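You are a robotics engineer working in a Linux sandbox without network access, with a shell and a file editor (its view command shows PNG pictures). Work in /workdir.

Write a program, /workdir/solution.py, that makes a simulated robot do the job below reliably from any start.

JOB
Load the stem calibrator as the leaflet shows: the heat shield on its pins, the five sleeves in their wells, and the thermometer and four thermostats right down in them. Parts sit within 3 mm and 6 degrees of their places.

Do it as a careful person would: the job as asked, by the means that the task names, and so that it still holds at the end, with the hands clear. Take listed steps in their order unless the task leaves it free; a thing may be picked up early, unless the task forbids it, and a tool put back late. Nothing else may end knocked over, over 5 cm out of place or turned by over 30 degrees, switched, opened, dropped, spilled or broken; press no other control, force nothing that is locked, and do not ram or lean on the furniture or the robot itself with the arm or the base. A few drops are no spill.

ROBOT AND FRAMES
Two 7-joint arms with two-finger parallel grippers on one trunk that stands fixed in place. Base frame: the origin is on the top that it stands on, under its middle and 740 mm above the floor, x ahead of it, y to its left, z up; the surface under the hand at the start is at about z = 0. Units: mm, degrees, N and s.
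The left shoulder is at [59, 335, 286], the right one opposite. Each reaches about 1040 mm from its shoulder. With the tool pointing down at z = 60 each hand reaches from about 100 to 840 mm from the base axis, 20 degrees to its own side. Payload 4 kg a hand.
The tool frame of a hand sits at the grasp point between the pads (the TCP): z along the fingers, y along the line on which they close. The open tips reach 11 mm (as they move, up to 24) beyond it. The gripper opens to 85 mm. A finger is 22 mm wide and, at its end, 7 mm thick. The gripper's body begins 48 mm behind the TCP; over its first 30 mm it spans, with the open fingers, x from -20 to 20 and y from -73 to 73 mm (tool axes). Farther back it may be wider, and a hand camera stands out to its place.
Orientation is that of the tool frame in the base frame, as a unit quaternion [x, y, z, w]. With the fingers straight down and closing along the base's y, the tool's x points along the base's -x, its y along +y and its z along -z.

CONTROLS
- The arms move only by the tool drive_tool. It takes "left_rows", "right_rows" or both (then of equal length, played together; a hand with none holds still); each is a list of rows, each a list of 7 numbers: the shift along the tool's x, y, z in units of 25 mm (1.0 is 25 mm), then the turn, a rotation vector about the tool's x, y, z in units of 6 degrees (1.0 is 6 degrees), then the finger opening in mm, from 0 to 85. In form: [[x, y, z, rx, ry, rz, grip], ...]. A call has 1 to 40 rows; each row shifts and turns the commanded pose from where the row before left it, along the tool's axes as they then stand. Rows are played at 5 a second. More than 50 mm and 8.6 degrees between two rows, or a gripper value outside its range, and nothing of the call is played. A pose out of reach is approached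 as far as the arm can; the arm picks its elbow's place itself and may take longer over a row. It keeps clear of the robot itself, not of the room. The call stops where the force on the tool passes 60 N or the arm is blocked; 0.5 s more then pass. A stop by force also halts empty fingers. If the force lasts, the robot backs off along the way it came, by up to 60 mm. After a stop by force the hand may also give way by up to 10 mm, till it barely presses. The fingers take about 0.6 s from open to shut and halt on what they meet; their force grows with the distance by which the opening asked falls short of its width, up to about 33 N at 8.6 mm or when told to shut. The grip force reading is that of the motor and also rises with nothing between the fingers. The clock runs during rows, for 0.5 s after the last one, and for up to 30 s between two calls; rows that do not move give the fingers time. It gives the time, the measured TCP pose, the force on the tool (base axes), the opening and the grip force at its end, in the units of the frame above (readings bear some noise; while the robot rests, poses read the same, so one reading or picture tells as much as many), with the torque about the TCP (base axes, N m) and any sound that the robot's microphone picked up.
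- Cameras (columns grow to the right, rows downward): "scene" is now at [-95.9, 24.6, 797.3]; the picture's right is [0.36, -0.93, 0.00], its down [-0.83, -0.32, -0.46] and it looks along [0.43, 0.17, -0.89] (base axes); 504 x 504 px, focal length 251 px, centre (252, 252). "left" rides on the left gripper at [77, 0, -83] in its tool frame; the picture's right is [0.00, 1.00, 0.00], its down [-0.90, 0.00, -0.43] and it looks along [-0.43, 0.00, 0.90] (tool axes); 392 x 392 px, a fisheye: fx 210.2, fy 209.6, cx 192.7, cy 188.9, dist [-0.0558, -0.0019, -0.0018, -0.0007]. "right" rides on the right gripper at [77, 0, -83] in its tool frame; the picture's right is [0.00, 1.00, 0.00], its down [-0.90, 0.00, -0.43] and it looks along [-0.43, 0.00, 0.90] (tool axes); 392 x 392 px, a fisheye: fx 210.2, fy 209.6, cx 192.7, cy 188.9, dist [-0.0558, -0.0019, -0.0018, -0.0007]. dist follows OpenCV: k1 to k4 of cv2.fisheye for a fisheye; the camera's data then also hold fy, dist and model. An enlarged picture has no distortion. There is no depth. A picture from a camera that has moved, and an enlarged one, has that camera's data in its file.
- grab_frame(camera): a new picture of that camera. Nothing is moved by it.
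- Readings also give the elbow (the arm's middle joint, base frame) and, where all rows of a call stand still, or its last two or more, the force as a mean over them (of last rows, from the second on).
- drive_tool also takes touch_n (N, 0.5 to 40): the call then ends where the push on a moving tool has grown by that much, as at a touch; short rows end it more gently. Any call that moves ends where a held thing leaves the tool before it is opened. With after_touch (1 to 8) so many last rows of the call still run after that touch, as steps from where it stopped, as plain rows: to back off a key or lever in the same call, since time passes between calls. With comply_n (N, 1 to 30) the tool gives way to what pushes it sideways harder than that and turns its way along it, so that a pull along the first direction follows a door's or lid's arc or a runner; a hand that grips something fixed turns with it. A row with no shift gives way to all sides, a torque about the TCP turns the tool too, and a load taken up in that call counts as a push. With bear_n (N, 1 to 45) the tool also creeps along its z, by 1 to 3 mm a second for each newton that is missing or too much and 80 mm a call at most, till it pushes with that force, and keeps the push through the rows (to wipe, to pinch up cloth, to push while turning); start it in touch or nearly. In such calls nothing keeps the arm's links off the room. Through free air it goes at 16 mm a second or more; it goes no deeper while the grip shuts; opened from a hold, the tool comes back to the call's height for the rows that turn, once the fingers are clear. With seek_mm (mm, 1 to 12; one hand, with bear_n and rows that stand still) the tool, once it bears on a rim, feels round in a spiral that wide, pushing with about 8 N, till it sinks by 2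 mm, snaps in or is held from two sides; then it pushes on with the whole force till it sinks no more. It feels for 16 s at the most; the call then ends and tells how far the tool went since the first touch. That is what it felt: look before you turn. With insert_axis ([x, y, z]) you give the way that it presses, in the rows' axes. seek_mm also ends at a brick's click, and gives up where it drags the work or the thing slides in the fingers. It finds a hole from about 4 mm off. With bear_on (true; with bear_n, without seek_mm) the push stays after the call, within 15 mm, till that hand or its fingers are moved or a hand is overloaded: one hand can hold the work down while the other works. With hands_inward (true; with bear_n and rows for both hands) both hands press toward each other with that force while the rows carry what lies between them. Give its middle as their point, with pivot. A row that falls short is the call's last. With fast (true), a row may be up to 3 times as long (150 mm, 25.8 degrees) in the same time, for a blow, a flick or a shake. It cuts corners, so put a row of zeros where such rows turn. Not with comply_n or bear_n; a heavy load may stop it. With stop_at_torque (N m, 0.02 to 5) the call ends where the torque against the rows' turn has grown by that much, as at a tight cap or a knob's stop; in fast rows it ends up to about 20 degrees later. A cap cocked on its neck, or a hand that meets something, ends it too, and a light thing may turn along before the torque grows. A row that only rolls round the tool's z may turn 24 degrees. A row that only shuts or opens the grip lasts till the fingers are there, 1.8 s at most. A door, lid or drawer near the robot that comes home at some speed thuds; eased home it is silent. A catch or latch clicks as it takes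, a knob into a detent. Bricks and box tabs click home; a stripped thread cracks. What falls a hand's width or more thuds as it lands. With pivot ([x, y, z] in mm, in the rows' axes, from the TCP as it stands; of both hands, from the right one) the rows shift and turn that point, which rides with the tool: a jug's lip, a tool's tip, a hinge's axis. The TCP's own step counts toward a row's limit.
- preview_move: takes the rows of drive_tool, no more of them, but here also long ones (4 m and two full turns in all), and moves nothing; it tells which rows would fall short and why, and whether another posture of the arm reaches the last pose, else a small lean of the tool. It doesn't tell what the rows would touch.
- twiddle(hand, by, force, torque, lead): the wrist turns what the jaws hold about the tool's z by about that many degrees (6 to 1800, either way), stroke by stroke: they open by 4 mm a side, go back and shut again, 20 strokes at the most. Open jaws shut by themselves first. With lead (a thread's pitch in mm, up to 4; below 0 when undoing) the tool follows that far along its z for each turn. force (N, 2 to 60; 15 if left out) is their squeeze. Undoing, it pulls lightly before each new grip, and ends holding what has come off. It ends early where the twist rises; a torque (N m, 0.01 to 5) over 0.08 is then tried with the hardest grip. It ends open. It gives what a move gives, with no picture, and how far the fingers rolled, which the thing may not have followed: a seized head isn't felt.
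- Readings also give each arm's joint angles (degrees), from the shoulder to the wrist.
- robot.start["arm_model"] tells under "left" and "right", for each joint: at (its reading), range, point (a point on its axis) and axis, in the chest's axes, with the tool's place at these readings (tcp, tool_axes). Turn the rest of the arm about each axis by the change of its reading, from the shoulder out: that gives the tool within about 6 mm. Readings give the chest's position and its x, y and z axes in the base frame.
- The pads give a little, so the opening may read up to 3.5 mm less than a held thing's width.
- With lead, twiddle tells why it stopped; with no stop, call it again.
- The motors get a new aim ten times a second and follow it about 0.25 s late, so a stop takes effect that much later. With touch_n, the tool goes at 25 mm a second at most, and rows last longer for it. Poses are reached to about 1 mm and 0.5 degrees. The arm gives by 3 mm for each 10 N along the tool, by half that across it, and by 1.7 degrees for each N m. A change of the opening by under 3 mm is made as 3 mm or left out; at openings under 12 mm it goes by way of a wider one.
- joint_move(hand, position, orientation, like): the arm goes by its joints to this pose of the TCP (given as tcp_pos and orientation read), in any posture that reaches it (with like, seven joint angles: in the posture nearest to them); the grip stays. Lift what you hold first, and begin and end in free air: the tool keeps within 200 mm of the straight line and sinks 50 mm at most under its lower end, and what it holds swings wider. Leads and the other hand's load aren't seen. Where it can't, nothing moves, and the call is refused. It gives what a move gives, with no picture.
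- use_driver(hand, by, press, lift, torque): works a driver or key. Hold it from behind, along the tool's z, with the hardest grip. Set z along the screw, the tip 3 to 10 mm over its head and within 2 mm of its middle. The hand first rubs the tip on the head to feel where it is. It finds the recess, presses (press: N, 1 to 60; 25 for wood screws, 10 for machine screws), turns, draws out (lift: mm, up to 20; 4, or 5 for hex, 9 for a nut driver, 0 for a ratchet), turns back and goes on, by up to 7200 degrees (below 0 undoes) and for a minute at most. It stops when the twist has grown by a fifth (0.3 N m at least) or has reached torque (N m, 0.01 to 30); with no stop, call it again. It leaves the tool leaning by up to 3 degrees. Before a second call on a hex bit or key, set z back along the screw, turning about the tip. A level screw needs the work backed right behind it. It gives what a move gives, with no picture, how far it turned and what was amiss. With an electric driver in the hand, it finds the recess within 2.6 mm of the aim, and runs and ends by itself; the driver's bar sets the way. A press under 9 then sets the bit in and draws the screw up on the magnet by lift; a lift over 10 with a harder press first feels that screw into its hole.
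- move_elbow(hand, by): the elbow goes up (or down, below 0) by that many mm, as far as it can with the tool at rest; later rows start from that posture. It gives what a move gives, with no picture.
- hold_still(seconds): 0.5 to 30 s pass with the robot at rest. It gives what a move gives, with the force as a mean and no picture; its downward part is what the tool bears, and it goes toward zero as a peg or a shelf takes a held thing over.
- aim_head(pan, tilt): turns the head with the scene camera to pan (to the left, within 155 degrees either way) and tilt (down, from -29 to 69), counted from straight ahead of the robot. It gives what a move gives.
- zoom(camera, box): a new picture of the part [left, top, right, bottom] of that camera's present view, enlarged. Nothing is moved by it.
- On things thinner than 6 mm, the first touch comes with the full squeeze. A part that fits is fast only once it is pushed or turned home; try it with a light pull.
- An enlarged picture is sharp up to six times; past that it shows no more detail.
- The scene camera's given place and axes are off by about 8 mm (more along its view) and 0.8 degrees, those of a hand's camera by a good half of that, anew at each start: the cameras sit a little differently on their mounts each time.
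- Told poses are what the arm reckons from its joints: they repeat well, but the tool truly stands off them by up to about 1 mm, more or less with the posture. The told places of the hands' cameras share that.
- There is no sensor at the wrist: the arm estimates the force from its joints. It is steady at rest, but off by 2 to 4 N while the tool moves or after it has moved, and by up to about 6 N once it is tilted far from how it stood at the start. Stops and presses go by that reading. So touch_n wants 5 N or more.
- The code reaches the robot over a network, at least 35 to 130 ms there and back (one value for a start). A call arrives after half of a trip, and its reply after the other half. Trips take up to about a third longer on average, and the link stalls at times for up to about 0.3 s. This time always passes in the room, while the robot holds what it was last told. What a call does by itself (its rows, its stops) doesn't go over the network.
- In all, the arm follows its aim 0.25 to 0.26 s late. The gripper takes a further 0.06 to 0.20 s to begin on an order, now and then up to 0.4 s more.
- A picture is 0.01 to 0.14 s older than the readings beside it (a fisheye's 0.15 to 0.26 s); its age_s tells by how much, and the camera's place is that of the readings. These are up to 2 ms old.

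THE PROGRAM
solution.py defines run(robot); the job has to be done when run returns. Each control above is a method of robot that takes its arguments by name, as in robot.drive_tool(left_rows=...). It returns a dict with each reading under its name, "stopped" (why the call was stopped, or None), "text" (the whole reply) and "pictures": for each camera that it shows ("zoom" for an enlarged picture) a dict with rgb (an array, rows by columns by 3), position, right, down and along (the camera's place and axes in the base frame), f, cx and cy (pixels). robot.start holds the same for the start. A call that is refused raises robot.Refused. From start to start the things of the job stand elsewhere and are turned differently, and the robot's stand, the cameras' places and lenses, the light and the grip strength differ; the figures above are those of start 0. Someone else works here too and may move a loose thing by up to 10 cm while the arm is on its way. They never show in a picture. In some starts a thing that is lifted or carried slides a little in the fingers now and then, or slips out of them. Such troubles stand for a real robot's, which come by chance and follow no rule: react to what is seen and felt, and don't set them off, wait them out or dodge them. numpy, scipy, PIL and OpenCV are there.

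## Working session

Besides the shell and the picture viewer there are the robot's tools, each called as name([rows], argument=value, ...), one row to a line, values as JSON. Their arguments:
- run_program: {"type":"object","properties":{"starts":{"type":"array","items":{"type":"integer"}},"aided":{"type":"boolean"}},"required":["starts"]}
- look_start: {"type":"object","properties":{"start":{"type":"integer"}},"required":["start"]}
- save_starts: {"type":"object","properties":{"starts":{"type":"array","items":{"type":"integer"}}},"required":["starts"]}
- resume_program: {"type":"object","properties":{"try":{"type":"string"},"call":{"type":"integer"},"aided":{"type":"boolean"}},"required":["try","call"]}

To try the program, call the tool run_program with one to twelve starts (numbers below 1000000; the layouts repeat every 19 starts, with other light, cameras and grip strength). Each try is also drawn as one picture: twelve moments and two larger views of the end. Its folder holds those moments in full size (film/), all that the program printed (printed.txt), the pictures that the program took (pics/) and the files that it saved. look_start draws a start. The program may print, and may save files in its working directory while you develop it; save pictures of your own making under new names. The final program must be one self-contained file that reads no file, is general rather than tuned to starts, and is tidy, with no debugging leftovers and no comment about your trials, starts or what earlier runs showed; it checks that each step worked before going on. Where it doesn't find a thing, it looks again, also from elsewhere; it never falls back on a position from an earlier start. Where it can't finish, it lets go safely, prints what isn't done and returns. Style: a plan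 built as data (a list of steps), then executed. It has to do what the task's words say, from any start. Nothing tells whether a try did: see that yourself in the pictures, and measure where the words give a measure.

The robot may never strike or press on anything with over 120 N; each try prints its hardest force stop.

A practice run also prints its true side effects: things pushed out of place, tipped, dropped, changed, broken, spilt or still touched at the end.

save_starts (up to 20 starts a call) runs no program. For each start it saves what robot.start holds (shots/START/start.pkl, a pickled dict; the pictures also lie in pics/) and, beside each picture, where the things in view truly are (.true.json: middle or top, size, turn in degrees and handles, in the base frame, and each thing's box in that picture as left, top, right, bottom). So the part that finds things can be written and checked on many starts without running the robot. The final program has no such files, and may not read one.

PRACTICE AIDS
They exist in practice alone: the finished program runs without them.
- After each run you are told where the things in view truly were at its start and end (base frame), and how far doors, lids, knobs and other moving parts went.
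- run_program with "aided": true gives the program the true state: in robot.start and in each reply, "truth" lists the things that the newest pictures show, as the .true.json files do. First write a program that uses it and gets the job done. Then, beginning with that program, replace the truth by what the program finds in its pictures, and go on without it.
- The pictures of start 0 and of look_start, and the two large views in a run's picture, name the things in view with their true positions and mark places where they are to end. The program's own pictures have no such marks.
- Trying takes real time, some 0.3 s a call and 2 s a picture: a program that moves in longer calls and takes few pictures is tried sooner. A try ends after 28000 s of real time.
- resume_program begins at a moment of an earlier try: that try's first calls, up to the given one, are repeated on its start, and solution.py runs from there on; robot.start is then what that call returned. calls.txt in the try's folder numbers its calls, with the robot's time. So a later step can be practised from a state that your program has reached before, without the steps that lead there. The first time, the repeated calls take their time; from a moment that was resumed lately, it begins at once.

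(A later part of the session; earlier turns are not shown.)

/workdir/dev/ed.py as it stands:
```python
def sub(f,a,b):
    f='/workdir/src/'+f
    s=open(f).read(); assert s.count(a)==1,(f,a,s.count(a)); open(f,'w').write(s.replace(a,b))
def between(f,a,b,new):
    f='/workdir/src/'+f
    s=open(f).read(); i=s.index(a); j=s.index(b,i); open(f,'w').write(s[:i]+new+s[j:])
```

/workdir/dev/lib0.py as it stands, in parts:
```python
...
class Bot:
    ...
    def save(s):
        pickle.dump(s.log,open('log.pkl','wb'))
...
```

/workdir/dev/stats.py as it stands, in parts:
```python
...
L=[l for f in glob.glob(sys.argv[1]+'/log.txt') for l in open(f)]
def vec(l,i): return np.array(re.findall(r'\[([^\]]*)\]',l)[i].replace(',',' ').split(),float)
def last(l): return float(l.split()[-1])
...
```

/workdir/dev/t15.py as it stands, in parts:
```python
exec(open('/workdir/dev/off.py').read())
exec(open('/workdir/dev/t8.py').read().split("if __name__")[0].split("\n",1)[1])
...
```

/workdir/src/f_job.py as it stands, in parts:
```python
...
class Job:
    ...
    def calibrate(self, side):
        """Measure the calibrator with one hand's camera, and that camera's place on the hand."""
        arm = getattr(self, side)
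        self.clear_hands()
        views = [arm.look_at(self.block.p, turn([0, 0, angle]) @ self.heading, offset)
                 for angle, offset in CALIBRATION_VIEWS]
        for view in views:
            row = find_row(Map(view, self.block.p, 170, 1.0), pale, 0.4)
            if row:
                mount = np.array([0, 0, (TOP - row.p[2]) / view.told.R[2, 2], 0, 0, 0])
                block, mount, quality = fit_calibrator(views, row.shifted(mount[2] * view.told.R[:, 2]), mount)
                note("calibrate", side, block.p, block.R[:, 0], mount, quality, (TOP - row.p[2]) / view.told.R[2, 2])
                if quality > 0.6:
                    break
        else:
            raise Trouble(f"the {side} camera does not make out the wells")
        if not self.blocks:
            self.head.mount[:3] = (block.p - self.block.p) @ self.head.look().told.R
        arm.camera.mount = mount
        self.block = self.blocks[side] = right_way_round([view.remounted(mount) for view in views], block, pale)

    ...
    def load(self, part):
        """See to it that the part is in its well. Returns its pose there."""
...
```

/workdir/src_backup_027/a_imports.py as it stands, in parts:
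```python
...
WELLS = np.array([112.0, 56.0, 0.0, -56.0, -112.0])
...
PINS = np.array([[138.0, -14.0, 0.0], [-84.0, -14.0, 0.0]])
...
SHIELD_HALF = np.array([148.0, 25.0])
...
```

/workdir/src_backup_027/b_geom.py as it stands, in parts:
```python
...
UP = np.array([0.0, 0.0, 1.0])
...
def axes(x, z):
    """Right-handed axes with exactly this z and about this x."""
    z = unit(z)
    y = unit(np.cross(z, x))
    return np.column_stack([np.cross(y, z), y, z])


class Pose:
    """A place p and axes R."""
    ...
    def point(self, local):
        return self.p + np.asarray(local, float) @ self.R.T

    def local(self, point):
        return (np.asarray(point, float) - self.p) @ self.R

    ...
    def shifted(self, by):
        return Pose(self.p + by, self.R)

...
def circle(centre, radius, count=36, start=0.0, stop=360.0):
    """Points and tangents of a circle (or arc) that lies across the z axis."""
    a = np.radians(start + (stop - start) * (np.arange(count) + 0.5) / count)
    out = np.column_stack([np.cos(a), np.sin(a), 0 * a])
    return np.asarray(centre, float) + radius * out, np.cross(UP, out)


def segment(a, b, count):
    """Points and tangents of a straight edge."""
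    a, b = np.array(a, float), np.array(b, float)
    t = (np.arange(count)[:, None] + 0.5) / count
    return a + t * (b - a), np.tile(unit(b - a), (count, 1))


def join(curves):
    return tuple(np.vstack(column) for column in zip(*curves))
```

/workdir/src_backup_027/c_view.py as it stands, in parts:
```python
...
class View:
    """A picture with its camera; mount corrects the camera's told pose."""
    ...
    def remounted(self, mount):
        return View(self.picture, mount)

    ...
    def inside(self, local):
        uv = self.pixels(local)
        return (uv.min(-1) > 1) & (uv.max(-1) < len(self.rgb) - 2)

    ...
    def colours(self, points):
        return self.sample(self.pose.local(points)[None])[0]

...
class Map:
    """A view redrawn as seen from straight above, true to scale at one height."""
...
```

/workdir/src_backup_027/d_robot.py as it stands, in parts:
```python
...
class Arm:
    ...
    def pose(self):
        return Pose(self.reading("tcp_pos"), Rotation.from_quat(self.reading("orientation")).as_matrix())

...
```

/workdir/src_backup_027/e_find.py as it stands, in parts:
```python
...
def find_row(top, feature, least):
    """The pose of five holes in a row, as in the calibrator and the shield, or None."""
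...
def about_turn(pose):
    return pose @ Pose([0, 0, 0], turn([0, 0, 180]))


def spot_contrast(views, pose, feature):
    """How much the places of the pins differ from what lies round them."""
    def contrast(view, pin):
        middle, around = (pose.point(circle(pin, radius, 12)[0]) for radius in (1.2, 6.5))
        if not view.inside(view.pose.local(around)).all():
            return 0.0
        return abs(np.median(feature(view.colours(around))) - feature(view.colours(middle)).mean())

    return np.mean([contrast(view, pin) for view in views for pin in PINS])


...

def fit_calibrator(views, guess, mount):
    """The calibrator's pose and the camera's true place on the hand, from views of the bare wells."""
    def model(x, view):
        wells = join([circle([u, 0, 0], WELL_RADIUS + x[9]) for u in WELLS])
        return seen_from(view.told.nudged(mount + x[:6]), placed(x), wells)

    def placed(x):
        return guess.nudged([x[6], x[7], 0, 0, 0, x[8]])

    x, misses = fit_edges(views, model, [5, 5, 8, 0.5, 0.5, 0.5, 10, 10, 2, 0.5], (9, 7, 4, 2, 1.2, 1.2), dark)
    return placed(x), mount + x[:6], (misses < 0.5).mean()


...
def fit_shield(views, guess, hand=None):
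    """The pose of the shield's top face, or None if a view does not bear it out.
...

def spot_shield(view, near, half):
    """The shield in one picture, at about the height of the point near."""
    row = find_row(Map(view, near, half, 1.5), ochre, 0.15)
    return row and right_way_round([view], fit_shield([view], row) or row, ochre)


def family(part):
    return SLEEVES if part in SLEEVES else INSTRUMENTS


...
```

run_program(starts=[103,104,108])

```text
start 103: the program ran to its end; ended at 172 s after 123 calls; force stops 0; side effects: none; picture: runs/028_start103/film.png
truly, at the start (base frame, mm): heat shield middle [145.0, 159.0, 12.0], turned -135.0 degrees; green well sleeve middle [426.0, 244.0, 41.0], turned -135.0 degrees; white well sleeve middle [506.0, 323.0, 41.0], turned -135.0 degrees; red well sleeve middle [466.0, 284.0, 41.0], turned -135.0 degrees; black well sleeve middle [452.0, 337.0, 41.0], turned -135.0 degrees; purple well sleeve middle [412.0, 298.0, 41.0], turned -135.0 degrees; reference thermometer middle [30.0, -152.0, 53.0], turned -135.0 degrees; orange stem thermostat middle [70.0, -112.0, 57.0], turned -135.0 degrees; yellow stem thermostat middle [16.0, -98.0, 57.0], turned -135.0 degrees; blue stem thermostat middle [56.0, -59.0, 57.0], turned -135.0 degrees; green stem thermostat middle [110.0, -73.0, 57.0], turned -135.0 degrees; calibrator leaflet middle [474.0, 39.0, 133.0], turned -126.0 degrees
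truly, at the end (base frame, mm): heat shield middle [220.0, 53.0, 85.0], turned 46.0 degrees; green well sleeve middle [426.0, 244.0, 41.0], turned -135.0 degrees; white well sleeve middle [506.0, 323.0, 41.0], turned -135.0 degrees; red well sleeve middle [466.0, 284.0, 41.0], turned -135.0 degrees; black well sleeve middle [452.0, 337.0, 41.0], turned -135.0 degrees; purple well sleeve middle [412.0, 298.0, 41.0], turned -135.0 degrees; reference thermometer middle [30.0, -152.0, 53.0], turned -135.0 degrees; orange stem thermostat middle [70.0, -112.0, 57.0], turned -135.0 degrees; yellow stem thermostat middle [16.0, -98.0, 57.0], turned -135.0 degrees; blue stem thermostat middle [56.0, -59.0, 57.0], turned -135.0 degrees; green stem thermostat middle [110.0, -73.0, 57.0], turned -135.0 degrees
will look again: the right arm was stopped: stopped in row 6 (right hand): the held thing left the tool; the commanded pose is now the measured one
will look again: the right arm does not reach [305. 134. 175.]
will look again: the right arm does not reach [305. 134. 175.]
will look again: the right arm does not reach [305. 134. 175.]
will look again: the right arm does not reach [305. 134. 175.]
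will look again: the right arm does not reach [305. 134. 175.]
will look again: the right arm does not reach [305. 134. 175.]
Stopped: the shield is not on its pins
Not done: put the heat shield on its pins
Not done: find the sleeves
Not done: find the instruments
Not done: put the white sleeve into its well
Not done: put the green sleeve into its well
Not done: put the black sleeve into its well
Not done: put the red sleeve into its well
Not done: put the purple sleeve into its well
Not done: put the orange thermostat into its sleeve
Not done: put the blue thermostat into its sleeve
Not done: put the reference thermometer into its sleeve
Not done: put the yellow thermostat into its sleeve
Not done: put the green thermostat into its sleeve
Not done: have the dial of the orange thermostat face the front
Not done: have the dial of the blue thermostat face the front
Not done: have the dial of the reference thermometer face the front
Not done: have the dial of the yellow thermostat face the front
Not done: have the dial of the green thermostat face the front
Not done: look the loaded calibrator over
Not done: take the hands clear

start 104: the program ran to its end; ended at 463 s after 336 calls; force stops 0; side effects: none; picture: runs/028_start104/film.png
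truly, at the start (base frame, mm): heat shield middle [210.0, 201.0, 14.0], turned -137.0 degrees; green well sleeve middle [426.0, 244.0, 41.0], turned -135.0 degrees; white well sleeve middle [506.0, 323.0, 41.0], turned -135.0 degrees; red well sleeve middle [466.0, 284.0, 41.0], turned -135.0 degrees; black well sleeve middle [452.0, 337.0, 41.0], turned -135.0 degrees; purple well sleeve middle [412.0, 298.0, 41.0], turned -135.0 degrees; reference thermometer middle [30.0, -152.0, 53.0], turned -135.0 degrees; orange stem thermostat middle [70.0, -112.0, 57.0], turned -135.0 degrees; yellow stem thermostat middle [16.0, -98.0, 57.0], turned -135.0 degrees; blue stem thermostat middle [56.0, -59.0, 57.0], turned -135.0 degrees; green stem thermostat middle [110.0, -73.0, 57.0], turned -135.0 degrees; calibrator leaflet middle [496.0, 22.0, 133.0], turned -147.0 degrees
truly, at the end (base frame, mm): heat shield middle [262.0, 92.0, 76.0], turned -135.0 degrees; green well sleeve middle [302.0, 132.0, 57.0], turned -135.0 degrees; white well sleeve middle [341.0, 172.0, 57.0], turned -136.0 degrees; red well sleeve middle [223.0, 52.0, 57.0], turned -134.0 degrees; black well sleeve middle [262.0, 93.0, 57.0], turned -135.0 degrees; purple well sleeve middle [182.0, 13.0, 57.0], turned -135.0 degrees; reference thermometer middle [262.0, 93.0, 70.0], turned -137.0 degrees; orange stem thermostat middle [341.0, 172.0, 74.0], turned -135.0 degrees; yellow stem thermostat middle [223.0, 53.0, 74.0], turned -135.0 degrees; blue stem thermostat middle [302.0, 131.0, 74.0], turned -135.0 degrees; green stem thermostat middle [182.0, 13.0, 74.0], turned -136.0 degrees
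will look again: the right arm was stopped: stopped in row 3 (right hand): the held thing left the tool; the commanded pose is now the measured one
will look again: the left arm was stopped: stopped in row 5 (left hand): the held thing left the tool; the commanded pose is now the measured one
The calibrator is loaded.

start 108: the program ran to its end; ended at 442 s after 319 calls; force stops 0; side effects: none; picture: runs/028_start108/film.png
truly, at the start (base frame, mm): heat shield middle [147.0, 152.0, 14.0], turned -127.0 degrees; green well sleeve middle [426.0, 244.0, 41.0], turned -135.0 degrees; white well sleeve middle [506.0, 323.0, 41.0], turned -135.0 degrees; red well sleeve middle [466.0, 284.0, 41.0], turned -135.0 degrees; black well sleeve middle [452.0, 337.0, 41.0], turned -135.0 degrees; purple well sleeve middle [412.0, 298.0, 41.0], turned -135.0 degrees; reference thermometer middle [30.0, -152.0, 53.0], turned -135.0 degrees; orange stem thermostat middle [70.0, -112.0, 57.0], turned -135.0 degrees; yellow stem thermostat middle [16.0, -98.0, 57.0], turned -135.0 degrees; blue stem thermostat middle [56.0, -59.0, 57.0], turned -135.0 degrees; green stem thermostat middle [110.0, -73.0, 57.0], turned -135.0 degrees; calibrator leaflet middle [491.0, 25.0, 133.0], turned -125.0 degrees
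truly, at the end (base frame, mm): heat shield middle [262.0, 92.0, 76.0], turned -135.0 degrees; green well sleeve middle [301.0, 132.0, 57.0], turned -135.0 degrees; white well sleeve middle [341.0, 172.0, 57.0], turned -136.0 degrees; red well sleeve middle [222.0, 52.0, 57.0], turned -130.0 degrees; black well sleeve middle [262.0, 92.0, 57.0], turned -137.0 degrees; purple well sleeve middle [183.0, 13.0, 57.0], turned -135.0 degrees; reference thermometer middle [262.0, 92.0, 70.0], turned -132.0 degrees; orange stem thermostat middle [341.0, 172.0, 74.0], turned -133.0 degrees; yellow stem thermostat middle [223.0, 53.0, 74.0], turned -135.0 degrees; blue stem thermostat middle [301.0, 132.0, 74.0], turned -134.0 degrees; green stem thermostat middle [183.0, 13.0, 74.0], turned -135.0 degrees
The calibrator is loaded.
```

View /workdir/runs/028_start103/film.png

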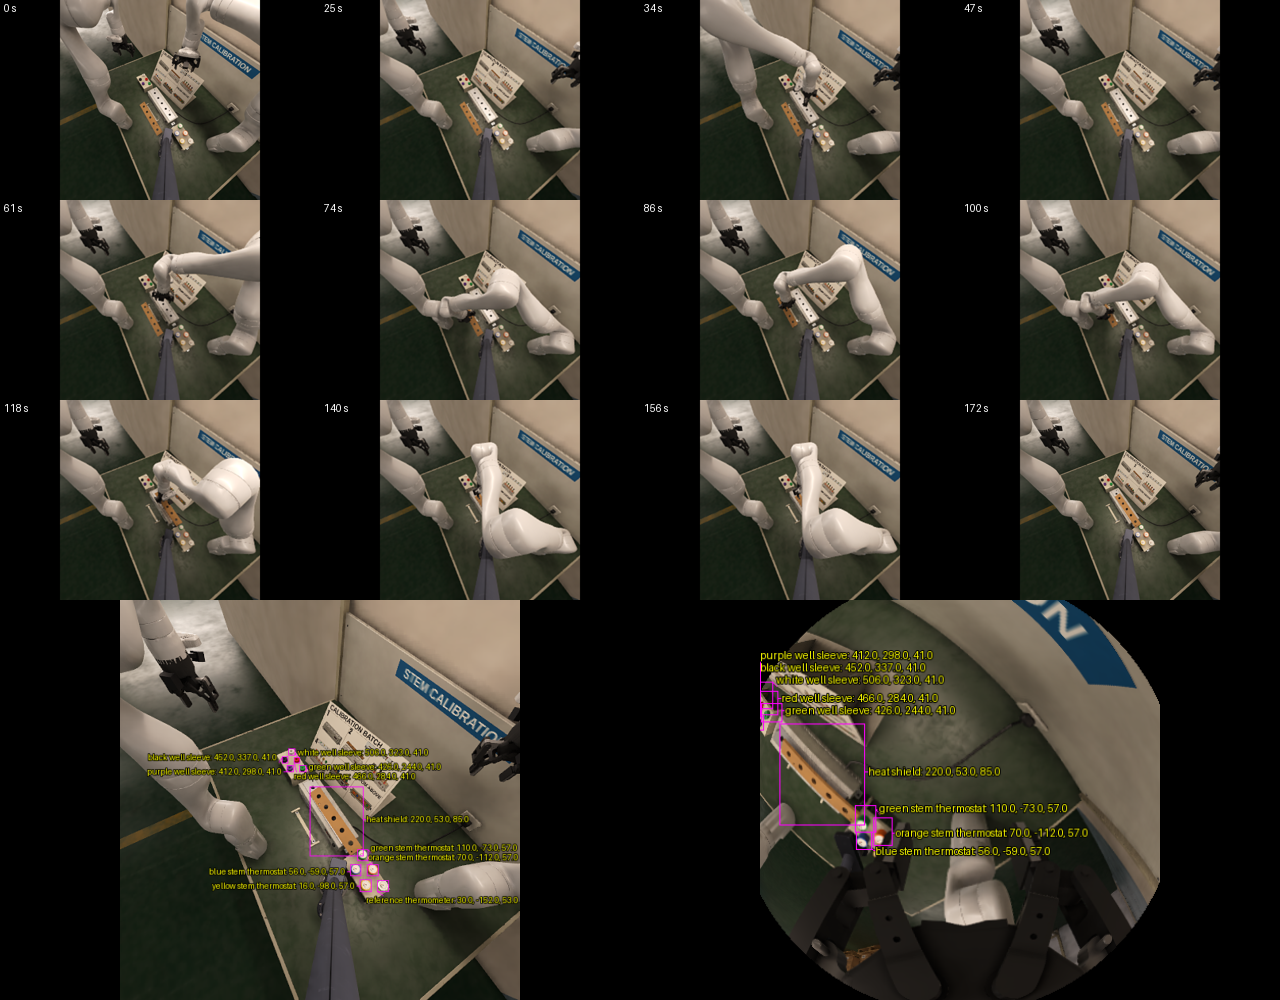

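```bash
cd /workdir && cat runs/028_start103/log.txt | cut -c1-200; sed -n 30,125p runs/028_start103/calls.txt | tr '\n' ';'; grep SEATED runs/028_start10[48]/log.txt
```

```text
   fit_shield [ 0.24 -0.43  0.06  0.03 -0.71  0.19] [0.69]
   fit_shield [ -1.18   0.29   5.06 -18.17   0.45   0.3 ] [0.91]
calibrate left [260.84  91.73  72.  ] [0.71 0.71 0.  ] [-0.93 -0.28  0.78 -0.03  0.1  -0.39] 0.99 -0.0
calibrate right [262.15  91.6   72.  ] [0.71 0.71 0.  ] [-2.95  0.45 -6.49  0.07  0.06  0.12] 0.98 -4.8
   fit_shield [ 0.33 -0.58  2.37 -1.37  0.07  0.3 ] [0.73]
   fit_shield [  0.26   0.01   2.41 -18.     0.01   0.24] [0.89]
   fit_shield [-0.07  0.05  0.12  0.03 -0.11 -0.  ] [0.88 0.9 ]
   fit_shield [-0.07  0.05  0.12  0.06 -0.11  0.  ] [0.88 0.9 ]
shield at [145.03 159.45  15.35] [-34.99 130.76 -64.65] [-17.98  -0.03  -0.18]
shield grasp 0 0 1.72
   fit_shield [-0.02  0.11  0.23 -0.33  0.2   0.04] [0.89]
   fit_shield [-0.02  0.13  0.25 -0.67  0.2   0.04] [0.89]
shield down [-0.09 -0.4   0.53]
   fit_shield [-0.62 -0.84  0.81 -0.56  0.15  0.24] [0.99]
   fit_shield [-0.62 -0.82  0.85 -0.99  0.17  0.25] [0.99]
held [-0.62 -0.84  0.81] [-0.56  0.15  0.24]
   fit_shield [ 0.32 -0.16 -0.32  0.03  0.05 -0.04] [0.9]
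   fit_shield [ 0.33 -0.18 -0.33  0.15  0.08 -0.05] [0.91]
held [ 0.32 -0.16 -0.32] [ 0.03  0.05 -0.04]
TROUBLE the right arm was stopped: stopped in row 6 (right hand): the held thing left the tool; the commanded pose is now the measured one [209.6 202.3  68.7]
   fit_shield [ 0.89 -0.    3.21 -0.73 -0.12 -0.44] [0.65]
   fit_shield [  0.95   0.45   3.5  -15.55   0.11  -0.42] [0.69]
   fit_shield [-0.03  0.06  0.77 -0.11  0.01  0.01] [0.69 0.61]
   fit_shield [-0.03  0.05  0.79 -0.15  0.01  0.01] [0.69 0.62]
shield at [157.8  176.63  14.93] [-13.81 133.9  -65.07] [  -0.06  -24.5  -178.17]
shield grasp 0 0 0.98
   fit_shield [ 0.14 -0.44 -0.34  0.39 -0.19  0.05] [0.92]
   fit_shield [ 0.14 -0.46 -0.33  0.95 -0.16  0.05] [0.91]
shield down [-0.36 -0.38 -0.47]
   fit_shield [ 0.43  0.04  0.27  0.37 -0.14  0.17] [0.94]
   fit_shield [ 0.43  0.02  0.29  0.7  -0.13  0.18] [0.94]
held [0.43 0.04 0.27] [ 0.37 -0.14  0.17]
   fit_shield [ 0.05  0.3  -0.08 -0.18 -0.12  0.01] [0.85]
   fit_shield [ 0.04  0.33 -0.07 -0.48 -0.13  0.02] [0.85]
held [ 0.05  0.3  -0.08] [-0.18 -0.12  0.01]
   fit_shield [-0.11  0.08  0.41  0.41  0.1   0.01] [0.93]
   fit_shield [-0.12  0.04  0.43  0.89  0.09 -0.  ] [0.93]
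held [-0.11  0.08  0.41] [0.41 0.1  0.01]
   fit_shield [-0.02  0.26 -0.26  0.16 -0.06 -0.07] [0.91]
   fit_shield [-0.03  0.24 -0.26  0.27 -0.06 -0.07] [0.9]
held [-0.02  0.26 -0.26] [ 0.16 -0.06 -0.07]
   fit_shield [ 0.81 -1.55 -0.88  0.02  0.27  0.06] [0.77]
   fit_shield [ 0.83 -1.6  -1.01  0.48  0.35  0.03] [0.78]
held [ 0.81 -1.55 -0.88] [0.02 0.27 0.06]
   fit_shield [ 0.15 -0.06  1.1  -0.05 -0.24 -0.06] [0.84]
   fit_shield [ 0.16 -0.09  1.08 -0.44 -0.2  -0.08] [0.82]
held [ 0.15 -0.06  1.1 ] [-0.05 -0.24 -0.06]
shield placed [ 0.23 -0.17  7.61] [0.1, -0.4, -1.9]
   fit_shield [ 0.67 -0.78 -0.79 -0.54  0.14  0.27] [0.68]
   fit_shield [  0.7   -0.6   -0.76 -12.78   0.47   0.16] [0.72]
   fit_shield [-0.03 -0.    0.16  0.99  0.03 -0.03] [0.72 0.74]
   fit_shield [-0.04  0.02  0.12  3.44  0.01 -0.06] [0.75 0.75]
shield at [220.2   53.19  88.16] [-56.82   2.44   8.16] [  -0.58  -21.51 -178.  ]
TROUBLE the right arm does not reach [305. 134. 175.] [254.5  91.3 219.7]
   fit_shield [-0.24 -0.44 -0.36 -0.51  0.48  0.07] [0.68]
   fit_shield [ -0.26  -0.24  -0.22 -15.12   0.45   0.09] [0.73]
   fit_shield [-0.01 -0.04  0.11  0.25  0.01 -0.  ] [0.74 0.74]
   fit_shield [-0.02 -0.03  0.11  0.97 -0.01 -0.02] [0.74 0.74]
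shield at [220.65  53.39  88.03] [-56.36   2.27   8.03] [  -0.57  -23.98 -177.74]
TROUBLE the right arm does not reach [305. 134. 175.] [254.3  91.8 228.6]
   fit_shield [-0.7   0.02  0.02 -0.89  0.24  0.24] [0.64]
   fit_shield [ -0.71   0.13   0.04 -14.41   0.36   0.09] [0.71]
   fit_shield [-0.    0.01 -0.03  0.13 -0.02 -0.  ] [0.71 0.71]
   fit_shield [ 0.    0.01 -0.09  1.44 -0.01 -0.03] [0.72 0.75]
shield at [220.57  53.47  88.05] [-56.36   2.38   8.05] [  -0.49  -22.7  -177.91]
TROUBLE the right arm does not reach [305. 134. 175.] [254.3  91.8 228.6]
   fit_shield [-0.7  -0.13  0.01 -0.66  0.19  0.15] [0.66]
   fit_shield [ -0.69   0.02  -0.05 -12.51   0.44   0.07] [0.7]
   fit_shield [0.02 0.03 0.1  1.09 0.04 0.02] [0.73 0.72]
   fit_shield [ 0.01  0.05  0.04  3.51  0.01 -0.01] [0.74 0.73]
shield at [220.56  53.48  88.11] [-56.36   2.39   8.11] [  -0.52  -21.23 -178.08]
TROUBLE the right arm does not reach [305. 134. 175.] [254.3  91.8 228.6]
   fit_shield [-0.69 -0.15 -0.17 -0.57  0.22  0.14] [0.65]
   fit_shield [ -0.73   0.    -0.08 -14.23   0.29   0.09] [0.71]
   fit_shield [-0.    0.01  0.06  0.22 -0.04  0.01] [0.73 0.7 ]
   fit_shield [-0.01 -0.    0.02  1.56 -0.06 -0.02] [0.73 0.73]
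shield at [220.55  53.47  88.09] [-56.38   2.39   8.09] [  -0.41  -22.56 -177.92]
TROUBLE the right arm does not reach [305. 134. 175.] [254.3  91.8 228.6]
   fit_shield [-0.71 -0.13 -0.05 -0.62  0.2   0.2 ] [0.64]
   fit_shield [ -0.73   0.01  -0.01 -14.27   0.34   0.09] [0.72]
   fit_shield [-0.02  0.01  0.01  0.32 -0.04  0.  ] [0.72 0.72]
   fit_shield [-0.02  0.01 -0.02  1.57 -0.05 -0.02] [0.75 0.73]
shield at [220.54  53.47  88.09] [-56.38   2.4    8.09] [  -0.48  -22.78 -177.9 ]
TROUBLE the right arm does not reach [305. 134. 175.] [254.3  91.8 228.6]
   fit_shield [-0.59 -0.17 -0.07 -0.81  0.34  0.13] [0.67]
   fit_shield [ -0.68  -0.01  -0.03 -13.33   0.39   0.07] [0.7]
   fit_shield [0.03 0.01 0.05 0.81 0.03 0.01] [0.71 0.73]
   fit_shield [ 0.04  0.01  0.03  2.28  0.05 -0.01] [0.71 0.73]
shield at [220.55  53.46  88.12] [-56.38   2.38   8.12] [  -0.44  -22.08 -177.98]
30 61.4 s grab_frame;31 64.1 s drive_tool;32 64.2 s grab_frame;33 66.1 s drive_tool;34 66.1 s grab_frame;35 68.1 s drive_tool;36 68.2 s preview_move;37 71.2 s drive_tool;38 71.2 s grab_frame;39 74.5 s drive_tool;40 75.6 s drive_tool;41 76.8 s drive_tool;42 77.9 s drive_tool;43 79.9 s drive_tool;44 81.7 s drive_tool;45 82.8 s drive_tool;46 82.9 s grab_frame;47 84.5 s drive_tool;48 84.5 s grab_frame;49 86.2 s drive_tool;50 87.8 s drive_tool;51 90.2 s drive_tool;52 90.2 s grab_frame;53 92.1 s drive_tool;54 92.1 s grab_frame;55 94.0 s drive_tool;56 94.0 s preview_move;57 96.8 s drive_tool;58 96.8 s grab_frame;59 100.5 s drive_tool;60 101.6 s drive_tool;61 103.6 s drive_tool;62 105.5 s drive_tool;63 106.7 s drive_tool;64 106.8 s grab_frame;65 108.4 s drive_tool;66 108.5 s grab_frame;67 110.1 s drive_tool;68 110.1 s grab_frame;69 112.1 s drive_tool;70 112.2 s grab_frame;71 117.8 s drive_tool;72 117.9 s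 grab_frame;73 119.3 s drive_tool;74 120.4 s drive_tool;75 121.6 s drive_tool;76 121.7 s grab_frame;77 122.9 s drive_tool;78 125.2 s drive_tool;79 127.1 s drive_tool;80 128.9 s drive_tool;81 128.9 s grab_frame;82 130.1 s drive_tool;83 130.2 s grab_frame;84 131.1 s drive_tool;85 132.6 s drive_tool;86 133.6 s drive_tool;87 133.6 s grab_frame;88 134.7 s drive_tool;89 134.8 s grab_frame;90 135.7 s drive_tool;91 137.2 s drive_tool;92 138.2 s drive_tool;93 138.3 s grab_frame;94 139.4 s drive_tool;95 139.4 s grab_frame;96 140.2 s drive_tool;97 141.8 s drive_tool;98 142.8 s drive_tool;99 142.8 s grab_frame;100 143.9 s drive_tool;101 144.0 s grab_frame;102 144.8 s drive_tool;103 146.4 s drive_tool;104 147.3 s drive_tool;105 147.4 s grab_frame;106 148.5 s drive_tool;107 148.5 s grab_frame;108 149.3 s drive_tool;109 150.9 s drive_tool;110 151.9 s drive_tool;111 152.0 s grab_frame;112 153.0 s drive_tool;113 153.1 s grab_frame;114 153.9 s drive_tool;115 155.5 s drive_tool;116 156.4 s drive_tool;117 156.5 s grab_frame;118 157.6 s drive_tool;119 157.7 s grab_frame;120 159.3 s drive_tool;121 163.4 s drive_tool;122 170.5 s joint_move;123 172.0 s drive_tool;runs/028_start104/log.txt:SEATED TWIST orange thermostat -0.5
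runs/028_start104/log.txt:SEATED TWIST blue thermostat -0.5
runs/028_start104/log.txt:SEATED TWIST reference thermometer -0.5
runs/028_start104/log.txt:SEATED TWIST yellow thermostat -0.5
runs/028_start104/log.txt:SEATED TWIST green thermostat -0.5
runs/028_start108/log.txt:SEATED TWIST orange thermostat 2.5
runs/028_start108/log.txt:SEATED TWIST blue thermostat 1.5
runs/028_start108/log.txt:SEATED TWIST reference thermometer -3.5
runs/028_start108/log.txt:SEATED TWIST reference thermometer 0.5
runs/028_start108/log.txt:SEATED TWIST yellow thermostat 0.5
runs/028_start108/log.txt:SEATED TWIST green thermostat 0.5
```

```bash
cd /workdir && ls runs/028_start103/pics | head -80 | tr '\n' ' '; ls dev; cat runs/028_start103/pics/$(ls runs/028_start103/pics | grep json | sed -n 18p)
```

```text
000_left.json 000_left.png 000_right.json 000_right.png 000_scene.json 000_scene.png 008_scene.json 008_scene.png 009_zoom.json 009_zoom.png 011_left.json 011_left.png 014_left.json 014_left.png 016_left.json 016_left.png 018_left.json 018_left.png 021_left.json 021_left.png 022_scene.json 022_scene.png 027_right.json 027_right.png 030_right.json 030_right.png 032_right.json 032_right.png 034_right.json 034_right.png 037_right.json 037_right.png 039_right.json 039_right.png 041_right.json 041_right.png 046_right.json 046_right.png 056_right.json 056_right.png 058_right.json 058_right.png 063_right.json 063_right.png 066_right.json 066_right.png 070_right.json 070_right.png 078_right.json 078_right.png 080_right.json 080_right.png 082_right.json 082_right.png 084_right.json 084_right.png 087_right.json 087_right.png 091_right.json 091_right.png 097_right.json 097_right.png 099_right.json 099_right.png 104_right.json 104_right.png 106_right.json 106_right.png 110_right.json 110_right.png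 112_right.json 112_right.png 117_right.json 117_right.png 119_right.json 119_right.png 123_right.json 123_right.png 126_right.json 126_right.png ba1.py
build.sh
e1.py
e2.py
e3.py
e4.py
e5.py
e6.py
ed.py
lib0.py
lib0b.py
m1.py
off.py
r1.py
r2.py
show_reach.py
stats.py
t1.py
t10.py
t11.py
t12.py
t13.py
t14.py
t15.py
t2.py
t3.py
t4.py
t5.py
t6.py
t7.py
t8.py
t9.py
vis0.py
wrap.py
x1.py
x2.py
x3.py
x4.py
x5.py
x6.py
{"position": [206.6, 177.8, 207.4], "right": [0.7095, -0.7047, 0.003], "down": [-0.6377, -0.6402, 0.4286], "along": [-0.3001, -0.3059, -0.9035], "f": 210.2, "cx": 192.7, "cy": 188.9, "fy": 209.6, "dist": [-0.0558, -0.0019, -0.0018, -0.0007], "model": "fisheye", "age_s": 0.17}
```

```bash
cd /workdir && cat dev/off.py; python3 - <<'EOF'
from PIL import Image
ims=[Image.open(f'runs/028_start103/pics/{n}_right.png').resize((640,640),Image.LANCZOS) for n in ('063','066','070','091')]
W=Image.new('RGB',(1280,1280))
for i,im in enumerate(ims): W.paste(im,((i%2)*640,(i//2)*640))
W.save('/tmp/a.png')
EOF
```

```text
import glob, json, time, os, sys, pickle
for f in sorted(glob.glob('/workdir/src/*.py')): exec(open(f).read())
np.set_printoptions(suppress=True,precision=2,linewidth=200)
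def load(png):
    d=json.load(open(png[:-4]+'.json')); d={k:(np.array(v) if isinstance(v,list) else v) for k,v in d.items()}
    d['rgb']=cv2.imread(png)[...,::-1].copy(); return d
def zooms(i): return sorted(glob.glob(f'/workdir/runs/01[01]_start{i}/pics/*zoom.png'))
def truth(i): return {t['name']:t for t in json.load(open(f'/workdir/shots/{i%19}/pics/000_scene.true.json'))['things']}
def draw(v,curves,k=2,col=(0,255,255)):
    im=cv2.resize(v.rgb.astype(np.uint8),None,fx=k,fy=k,interpolation=cv2.INTER_CUBIC)
    for P in curves:
        for u in v.pixels(v.pose.local(P)): cv2.circle(im,tuple(int(a) for a in ((np.clip(u,-99,999)+.5)*k-.5)*16),12,col,-1,cv2.LINE_AA,4)
    return im
def mont(ims,n,out='/workdir/tmp/a.png'):
    h=max(i.shape[0] for i in ims); w=max(i.shape[1] for i in ims); M=np.zeros((h*((len(ims)+n-1)//n),w*n,3),np.uint8)
    for j,i in enumerate(ims): M[j//n*h:j//n*h+i.shape[0],j%n*w:j%n*w+i.shape[1]]=i if i.ndim==3 else i[...,None]
    cv2.imwrite(out,M[...,::-1])
```

View /tmp/a.png

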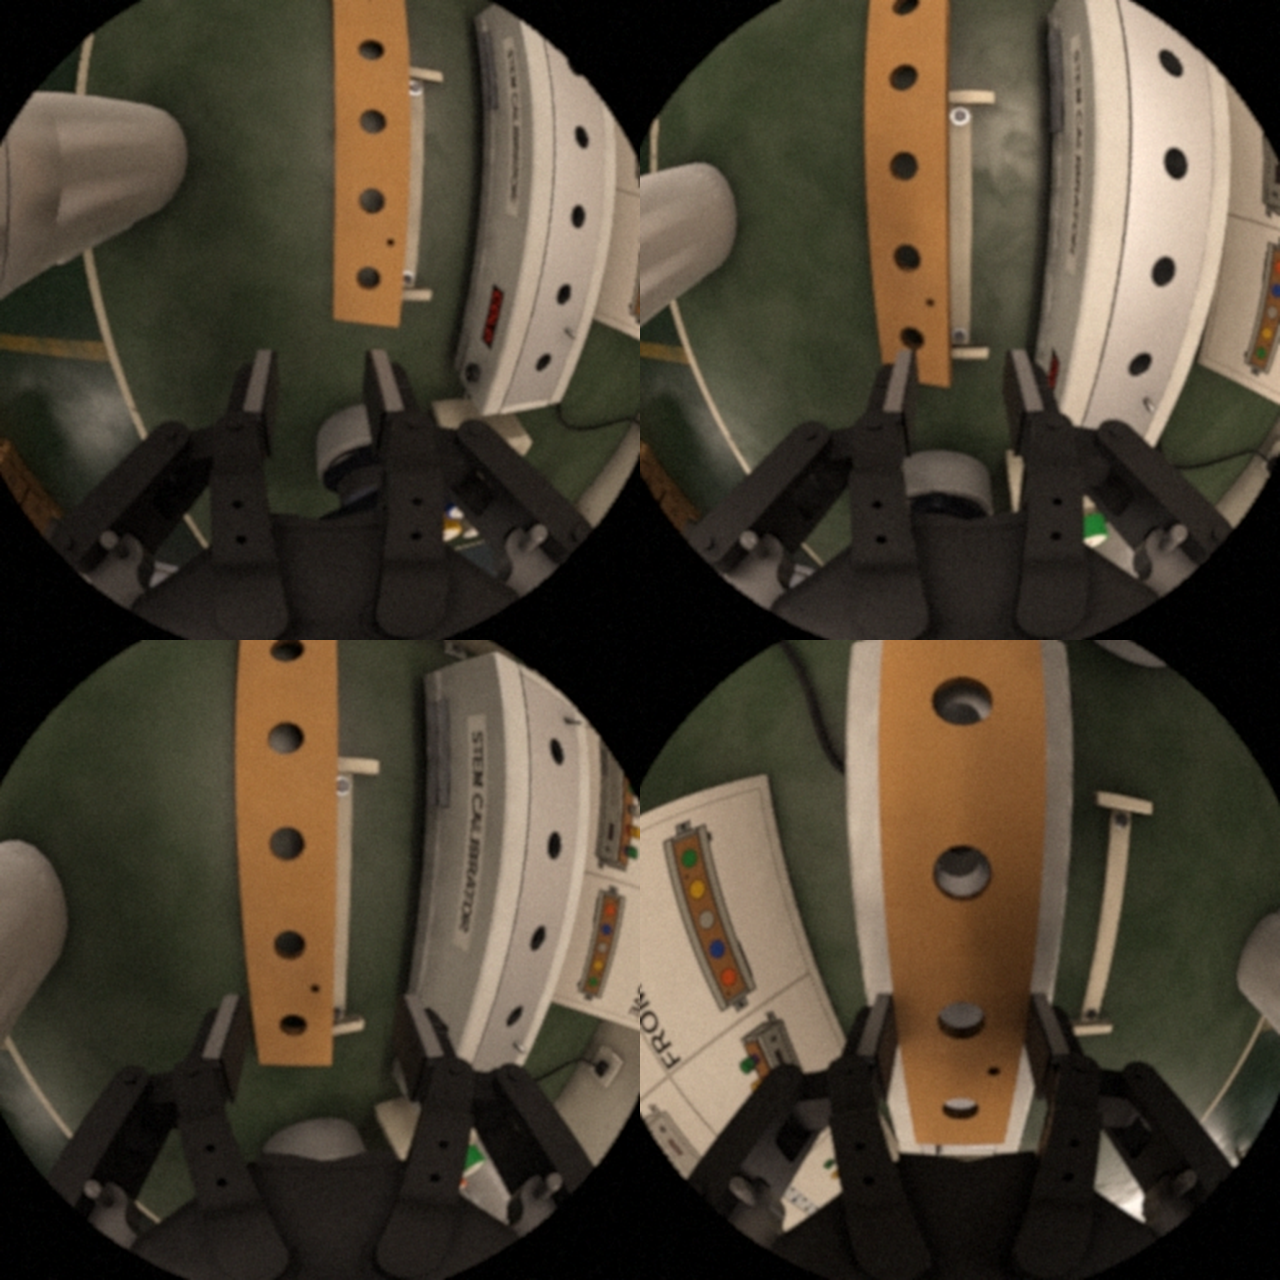

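```bash
cd /workdir && python3 - <<'EOF'
exec(open('dev/ed.py').read())
between('e_find.py','def spot_contrast(','def fit_calibrator(','''def contrast(view, pose, feature, these, those):
    """By how much a feature is higher at these points of a thing than at those; 0 if out of view."""
    these, those = pose.point(these), pose.point(those)
    if not view.inside(view.pose.local(np.vstack([these, those]))).all():
        return 0.0
    return np.median(feature(view.colours(these)) - feature(view.colours(those)))


def pin_marks():
    """For each pin or pin hole, points round it and points on it."""
    return [(circle(pin, 6.5, 12)[0], circle(pin, 1.2, 12)[0]) for pin in PINS]


def right_way_round(views, block):
    """The calibrator's pose, turned end for end if its pins show better that way."""
    return max(block, about_turn(block), key=lambda way: sum(
        abs(contrast(view, way, pale, *mark)) for view in views for mark in pin_marks()))


''')
between('e_find.py','def spot_shield(','def family(','''def shield_marks(views, pose):
    """How many of the shield's two ends and two pin holes show where this pose has them."""
    def across(u):
        return segment([u, -18, 0], [u, 18, 0], 12)[0]

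    ends = [(across(side * (SHIELD_HALF[0] - 5)), across(side * (SHIELD_HALF[0] + 5))) for side in (1, -1)]
    shown = [max(contrast(view, pose, ochre, *mark) for view in views) for mark in ends + pin_marks()]
    return np.clip(np.array(shown) / 0.25, 0, 1).sum()


def best_marked(views, row):
    """The shield's pose among those that share holes with this row: shifted along it, or turned end for end."""
    poses = [way.shifted(u * row.R[:, 0]) for u in sorted(WELLS, key=abs) for way in (row, about_turn(row))]
    return max(poses, key=lambda pose: shield_marks(views, pose))


def spot_shield(view, near, half):
    """The shield in one picture, at about the height of the point near."""
    row = find_row(Map(view, near, half, 1.5), ochre, 0.15)
    return row and best_marked([view], fit_shield([view], row) or row)


''')
sub('f_job.py','right_way_round([view.remounted(mount) for view in views], block, pale)','right_way_round([view.remounted(mount) for view in views], block)')
EOF
cat > dev/k1.py <<'EOF'
exec(open('/workdir/dev/off.py').read())
import re
def vec(l,i): return np.array(re.findall(r'\[([^\]]*)\]',l)[i].replace(',',' ').split(),float)
from multiprocessing import Pool
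def one(d):
    out=[]
    L=open(d+'/log.txt').read().split('\n')
    ms={s:vec([l for l in L if l.startswith('calibrate '+s)][0],2) for s in ('left','right')}
    bl={s:[l for l in L if l.startswith('calibrate '+s)][0] for s in ('left','right')}
    res=[]
    for s in ('left','right'):
        V=[View(load(p),ms[s]) for p in sorted(glob.glob(d+f'/pics/*_{s}.png'))[1:6]]
        b=Pose(vec(bl[s],0),axes(vec(bl[s],1),UP))
        res.append([sum(abs(contrast(v,w,pale,*m)) for v in V for m in pin_marks()) for w in (b,about_turn(b))])
    out.append(f'{d[-12:]} block {np.array(res).ravel()}')
    P=sorted(glob.glob(d+'/pics/*_right.png'))[6:]
    V=[View(load(p),ms['right']) for p in P]
    ats=[vec(l,0) for l in L if l.startswith('shield at')]
    j=0
    for at in ats:
        # the pair whose camera heights match
        while j+1<len(V) and not (abs(V[j].told.p[2]-at[2]-223)<14 and abs(V[j+1].told.p[2]-at[2]-193)<10): j+=1
        if j+1>=len(V): break
        a,b=V[j],V[j+1]; j+=2
        rough=spot_shield(a,at,280)
        sh=fit_shield([a,b],rough)
        if not sh: out.append(f'   {at} no fit {rough.p}'); continue
        poses=[w.shifted(u*sh.R[:,0]) for u in sorted(WELLS,key=abs) for w in (sh,about_turn(sh))]
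        m=np.array([shield_marks([a,b],p) for p in poses]); m1=np.array([shield_marks([a],p) for p in poses])
        out.append(f'   {at} -> {sh.p} x {sh.R[:2,0]} pair {m[0]:.2f} other {m[1]:.2f} shifted {m[2:].max():.2f} | single {m1[0]:.2f} {m1[1]:.2f} {m1[2:].max():.2f}')
    return '\n'.join(out)
with Pool(8) as p:
    for r in p.map(one,sorted(sum([glob.glob(a) for a in sys.argv[1:]],[]))): print(r)
EOF
python3 dev/k1.py 'runs/028_*' 'runs/027_*' 'runs/024_*'
```

```text
/024_start21 block [6.78 0.24 7.22 0.11]
   [185.4  220.49  14.42] -> [185.42 220.48  14.43] x [0.83 0.55] pair 2.00 other 2.01 shifted 0.10 | single 2.00 2.00 0.06
   [261.37  93.37  79.81] -> [261.38  93.36  79.81] x [0.71 0.71] pair 2.39 other 2.00 shifted 0.15 | single 2.00 2.00 0.11
/024_start22 block [4.56 0.24 4.33 0.07]
   [163.77 214.2   14.89] -> [138.69 164.1   14.71] x [0.45 0.89] pair 2.00 other 2.00 shifted 0.37 | single 2.00 2.00 0.31
   [295.28 133.56  87.08] -> [295.29 133.58  87.07] x [-0.71 -0.71] pair 2.29 other 2.01 shifted 0.45 | single 2.29 2.00 0.42
   [296.05 133.92  87.06] -> [296.06 133.94  87.07] x [-0.71 -0.7 ] pair 2.82 other 2.02 shifted 0.29 | single 2.78 2.00 0.26
/024_start25 block [6.08 0.06 5.1  0.13]
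   [137.96 154.71  15.05] -> [137.95 154.71  15.06] x [0.71 0.71] pair 2.00 other 2.00 shifted 0.45 | single 2.00 2.00 0.30
   [150.31 158.88  14.62] -> [150.31 158.87  14.58] x [-0.71 -0.7 ] pair 2.05 other 2.00 shifted 0.37 | single 1.10 1.05 0.27
   [192.93 196.02  14.67] -> [192.92 196.01  14.71] x [-0.67 -0.74] pair 2.02 other 2.00 shifted 0.37 | single 1.02 1.00 0.35
   [261.82  92.06  79.67] -> [261.81  92.06  79.68] x [0.7  0.71] pair 3.89 other 2.01 shifted 0.36 | single 3.00 2.01 0.23
/024_start26 block [5.41 0.54 4.83 0.1 ]
   [131.45 165.76  14.34] -> [131.47 165.79  14.33] x [-0.74 -0.67] pair 2.03 other 2.00 shifted 0.32 | single 2.03 2.00 0.11
   [164.17 186.41  14.82] -> [164.18 186.44  14.83] x [-0.73 -0.68] pair 2.09 other 2.00 shifted 0.35 | single 1.02 1.00 0.30
   [261.85  92.71  79.72] -> [261.86  92.73  79.71] x [0.7  0.71] pair 3.49 other 2.01 shifted 0.12 | single 2.49 2.00 0.12
/024_start27 block [5.08 0.05 5.75 0.05]
   [144.13 161.05  15.46] -> [144.11 161.05  15.46] x [0.71 0.7 ] pair 2.00 other 2.00 shifted 0.35 | single 2.00 2.00 0.32
   [261.92  92.89  79.81] -> [261.91  92.9   79.8 ] x [0.71 0.71] pair 3.30 other 2.03 shifted 0.25 | single 3.01 2.00 0.17
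/024_start30 block [4.69 0.06 6.04 0.03]
   [198.56 220.31  15.96] -> [198.57 220.32  15.96] x [0.81 0.59] pair 2.00 other 2.00 shifted 0.07 | single 2.00 2.00 0.05
   [262.08  93.19  79.69] -> [262.08  93.19  79.69] x [0.71 0.71] pair 3.00 other 2.00 shifted 0.28 | single 2.75 2.00 0.26
/024_start31 block [7.66 0.05 4.33 0.2 ]
   [204.51 213.7   15.7 ] -> [204.53 213.7   15.7 ] x [-0.87 -0.49] pair 2.07 other 2.36 shifted 0.21 | single 2.06 2.00 0.09
   [262.67  92.55  79.59] -> [262.69  92.55  79.59] x [0.71 0.71] pair 3.48 other 2.08 shifted 0.42 | single 3.44 2.05 0.12
/024_start32 block [6.15 0.1  6.03 0.05]
   [145.55 153.26  17.22] -> [145.58 153.25  17.22] x [0.6 0.8] pair 2.00 other 2.00 shifted 0.53 | single 2.00 2.00 0.46
   [261.14  92.18  79.67] -> [261.16  92.18  79.68] x [0.71 0.71] pair 3.00 other 2.00 shifted 0.37 | single 2.89 2.00 0.32
/024_start33 block [4.99 0.14 5.17 0.21]
   [201.46 218.19  15.62] -> [201.46 218.18  15.58] x [-0.92 -0.38] pair 2.02 other 2.38 shifted 0.12 | single 2.02 2.00 0.11
   [261.91  92.65  79.47] -> [261.91  92.64  79.47] x [0.71 0.71] pair 3.88 other 2.01 shifted 0.30 | single 3.51 2.01 0.13
/024_start35 block [5.49 0.03 6.07 0.23]
   [202.47 210.46  15.67] -> [202.48 210.46  15.67] x [-0.86 -0.51] pair 1.02 other 1.00 shifted 0.16 | single 1.02 1.00 0.12
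   [261.31  91.95  79.95] -> [261.31  91.95  79.95] x [0.71 0.71] pair 3.16 other 2.00 shifted 0.19 | single 2.23 2.00 0.16
/024_start38 block [5.44 0.06 5.7  0.15]
   [178.45 147.44  16.93] -> [178.43 147.43  16.87] x [-0.65 -0.76] pair 2.01 other 2.00 shifted 0.36 | single 2.01 2.00 0.28
   [296.53 128.11  79.57] -> [296.52 128.11  79.57] x [0.7  0.71] pair 3.47 other 2.04 shifted 0.23 | single 2.88 2.04 0.23
/024_start39 block [3.61 0.06 4.71 0.21]
   [158.75 146.66  17.85] -> [158.76 146.65  17.85] x [0.68 0.73] pair 2.00 other 2.02 shifted 0.67 | single 2.00 2.00 0.60
   [261.89  92.25  79.81] -> [261.9   92.24  79.81] x [0.7  0.71] pair 3.00 other 2.00 shifted 0.31 | single 3.00 2.00 0.26
027_start100 block [5.44 0.03 5.56 0.08]
   [192.78 160.12  17.78] -> [192.78 160.11  17.77] x [-0.74 -0.67] pair 2.00 other 2.00 shifted 0.62 | single 2.00 2.00 0.25
   [261.47  92.32  79.38] -> [261.46  92.3   79.38] x [0.71 0.71] pair 3.00 other 2.01 shifted 0.22 | single 3.00 2.01 0.22
027_start101 block [5.48 0.05 5.75 0.04]
027_start102 block [7.05 0.05 7.67 0.13]
   [131.68 165.68  14.59] -> [131.71 165.7   14.56] x [-0.74 -0.67] pair 2.09 other 2.00 shifted 0.19 | single 2.03 2.00 0.14
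   [144.6  244.85   8.06] -> [144.59 244.84   8.04] x [-0.75 -0.67] pair 2.01 other 2.00 shifted 0.27 | single 1.01 1.00 0.19
   [144.89 244.46   8.06] -> [144.9  244.46   8.06] x [0.75 0.67] pair 3.00 other 2.00 shifted 0.19 | single 3.00 2.00 0.07
   [183.11 221.9   12.8 ] -> [183.12 221.9   12.8 ] x [0.75 0.66] pair 2.02 other 2.10 shifted 0.23 | single 2.02 2.01 0.12
   [261.94  92.36  79.73] -> [261.95  92.36  79.73] x [0.7  0.71] pair 2.14 other 2.00 shifted 0.22 | single 2.00 2.00 0.18
027_start103 block [6.12 0.07 4.74 0.34]
   [145.43 159.53  15.28] -> [145.41 159.53  15.29] x [0.71 0.7 ] pair 2.00 other 2.00 shifted 0.16 | single 2.00 2.00 0.10
   [262.46  92.64  79.86] -> [262.44  92.64  79.87] x [0.71 0.71] pair 3.52 other 2.08 shifted 0.13 | single 2.82 2.08 0.10
027_start104 block [7.18 0.05 6.1  0.23]
   [210.23 201.53  18.06] -> [210.22 201.53  18.04] x [-0.73 -0.68] pair 2.13 other 2.00 shifted 0.25 | single 2.13 2.00 0.25
   [262.26  93.07  79.51] -> [262.24  93.07  79.52] x [0.71 0.71] pair 3.29 other 2.01 shifted 0.20 | single 2.93 2.00 0.19
027_start105 block [6.13 0.24 5.38 0.13]
   [173.68 172.73  17.94] -> [173.69 172.74  17.94] x [0.74 0.67] pair 2.00 other 2.01 shifted 0.28 | single 2.00 2.00 0.16
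   [297.87 126.2   79.65] -> [297.86 126.22  79.59] x [0.71 0.71] pair 3.35 other 2.00 shifted 0.18 | single 2.20 2.00 0.07
027_start106 block [5.72 0.06 6.   0.08]
   [198.06 218.65  15.75] -> [198.07 218.64  15.75] x [0.81 0.59] pair 2.00 other 2.01 shifted 0.10 | single 2.00 2.00 0.08
   [261.16  91.53  79.69] -> [261.17  91.52  79.69] x [0.71 0.71] pair 3.79 other 2.00 shifted 0.31 | single 2.64 2.00 0.27
027_start107 block [7.66 0.18 5.02 0.05]
027_start108 block [7.18 0.11 6.68 0.43]
   [147.03 153.32  17.27] -> [147.04 153.33  17.25] x [-0.6 -0.8] pair 2.04 other 2.00 shifted 0.50 | single 2.04 2.00 0.41
   [262.81  92.44  79.83] -> [262.79  92.44  79.83] x [0.71 0.7 ] pair 3.10 other 2.04 shifted 0.19 | single 3.00 2.04 0.11
027_start109 block [5.44 0.08 6.23 0.17]
   [201.52 217.18  15.89] -> [201.51 217.18  15.87] x [-0.92 -0.38] pair 2.20 other 2.63 shifted 0.14 | single 2.01 2.00 0.05
   [210.27 198.87  17.8 ] -> [210.25 198.87  17.79] x [0.74 0.67] pair 2.00 other 2.01 shifted 0.34 | single 1.01 1.01 0.33
   [262.19  91.2   79.25] -> [262.18  91.21  79.25] x [0.71 0.71] pair 3.32 other 2.00 shifted 0.24 | single 2.60 2.00 0.24
027_start110 block [6.61 0.05 6.9  0.05]
   [186.66 164.15  17.88] -> [186.65 164.16  17.88] x [-0.65 -0.76] pair 2.01 other 2.00 shifted 0.23 | single 2.01 2.00 0.22
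   [262.9   92.34  79.39] -> [262.88  92.34  79.4 ] x [0.71 0.71] pair 3.00 other 2.01 shifted 0.11 | single 2.74 2.01 0.09
027_start111 block [7.83 0.22 5.68 0.31]
   [202.75 211.93  15.71] -> [202.75 211.93  15.71] x [0.86 0.52] pair 2.00 other 2.00 shifted 0.17 | single 2.00 2.00 0.06
   [262.01  92.53  79.6 ] -> [262.02  92.53  79.6 ] x [0.71 0.71] pair 2.53 other 2.00 shifted 0.13 | single 2.04 2.00 0.11
028_start103 block [6.61 0.07 4.59 0.22]
   [145.03 159.45  15.35] -> [145.03 159.46  15.33] x [-0.71 -0.7 ] pair 2.00 other 2.00 shifted 0.17 | single 2.00 2.00 0.10
   [157.8  176.63  14.93] -> [197.38 216.27  14.8 ] x [-0.71 -0.71] pair 1.08 other 1.00 shifted 0.21 | single 1.01 1.00 0.10
028_start104 block [6.99 0.06 6.42 0.24]
   [210.13 201.38  17.93] -> [210.13 201.41  17.89] x [-0.73 -0.68] pair 2.16 other 2.00 shifted 0.20 | single 2.16 2.00 0.10
   [209.43 202.23  17.79] -> [209.43 202.25  17.76] x [-0.72 -0.69] pair 2.04 other 2.00 shifted 0.22 | single 2.01 2.00 0.17
   [262.62  92.75  79.41] -> [262.61  92.76  79.4 ] x [0.71 0.71] pair 3.41 other 2.00 shifted 0.21 | single 3.00 2.00 0.17
028_start108 block [6.8  0.22 6.96 0.43]
   [147.14 153.36  17.44] -> [147.16 153.4   17.43] x [-0.6 -0.8] pair 2.05 other 2.00 shifted 0.48 | single 2.05 2.00 0.39
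   [263.02  92.48  79.8 ] -> [263.02  92.5   79.79] x [0.71 0.71] pair 3.68 other 2.04 shifted 0.21 | single 3.00 2.00 0.20
```

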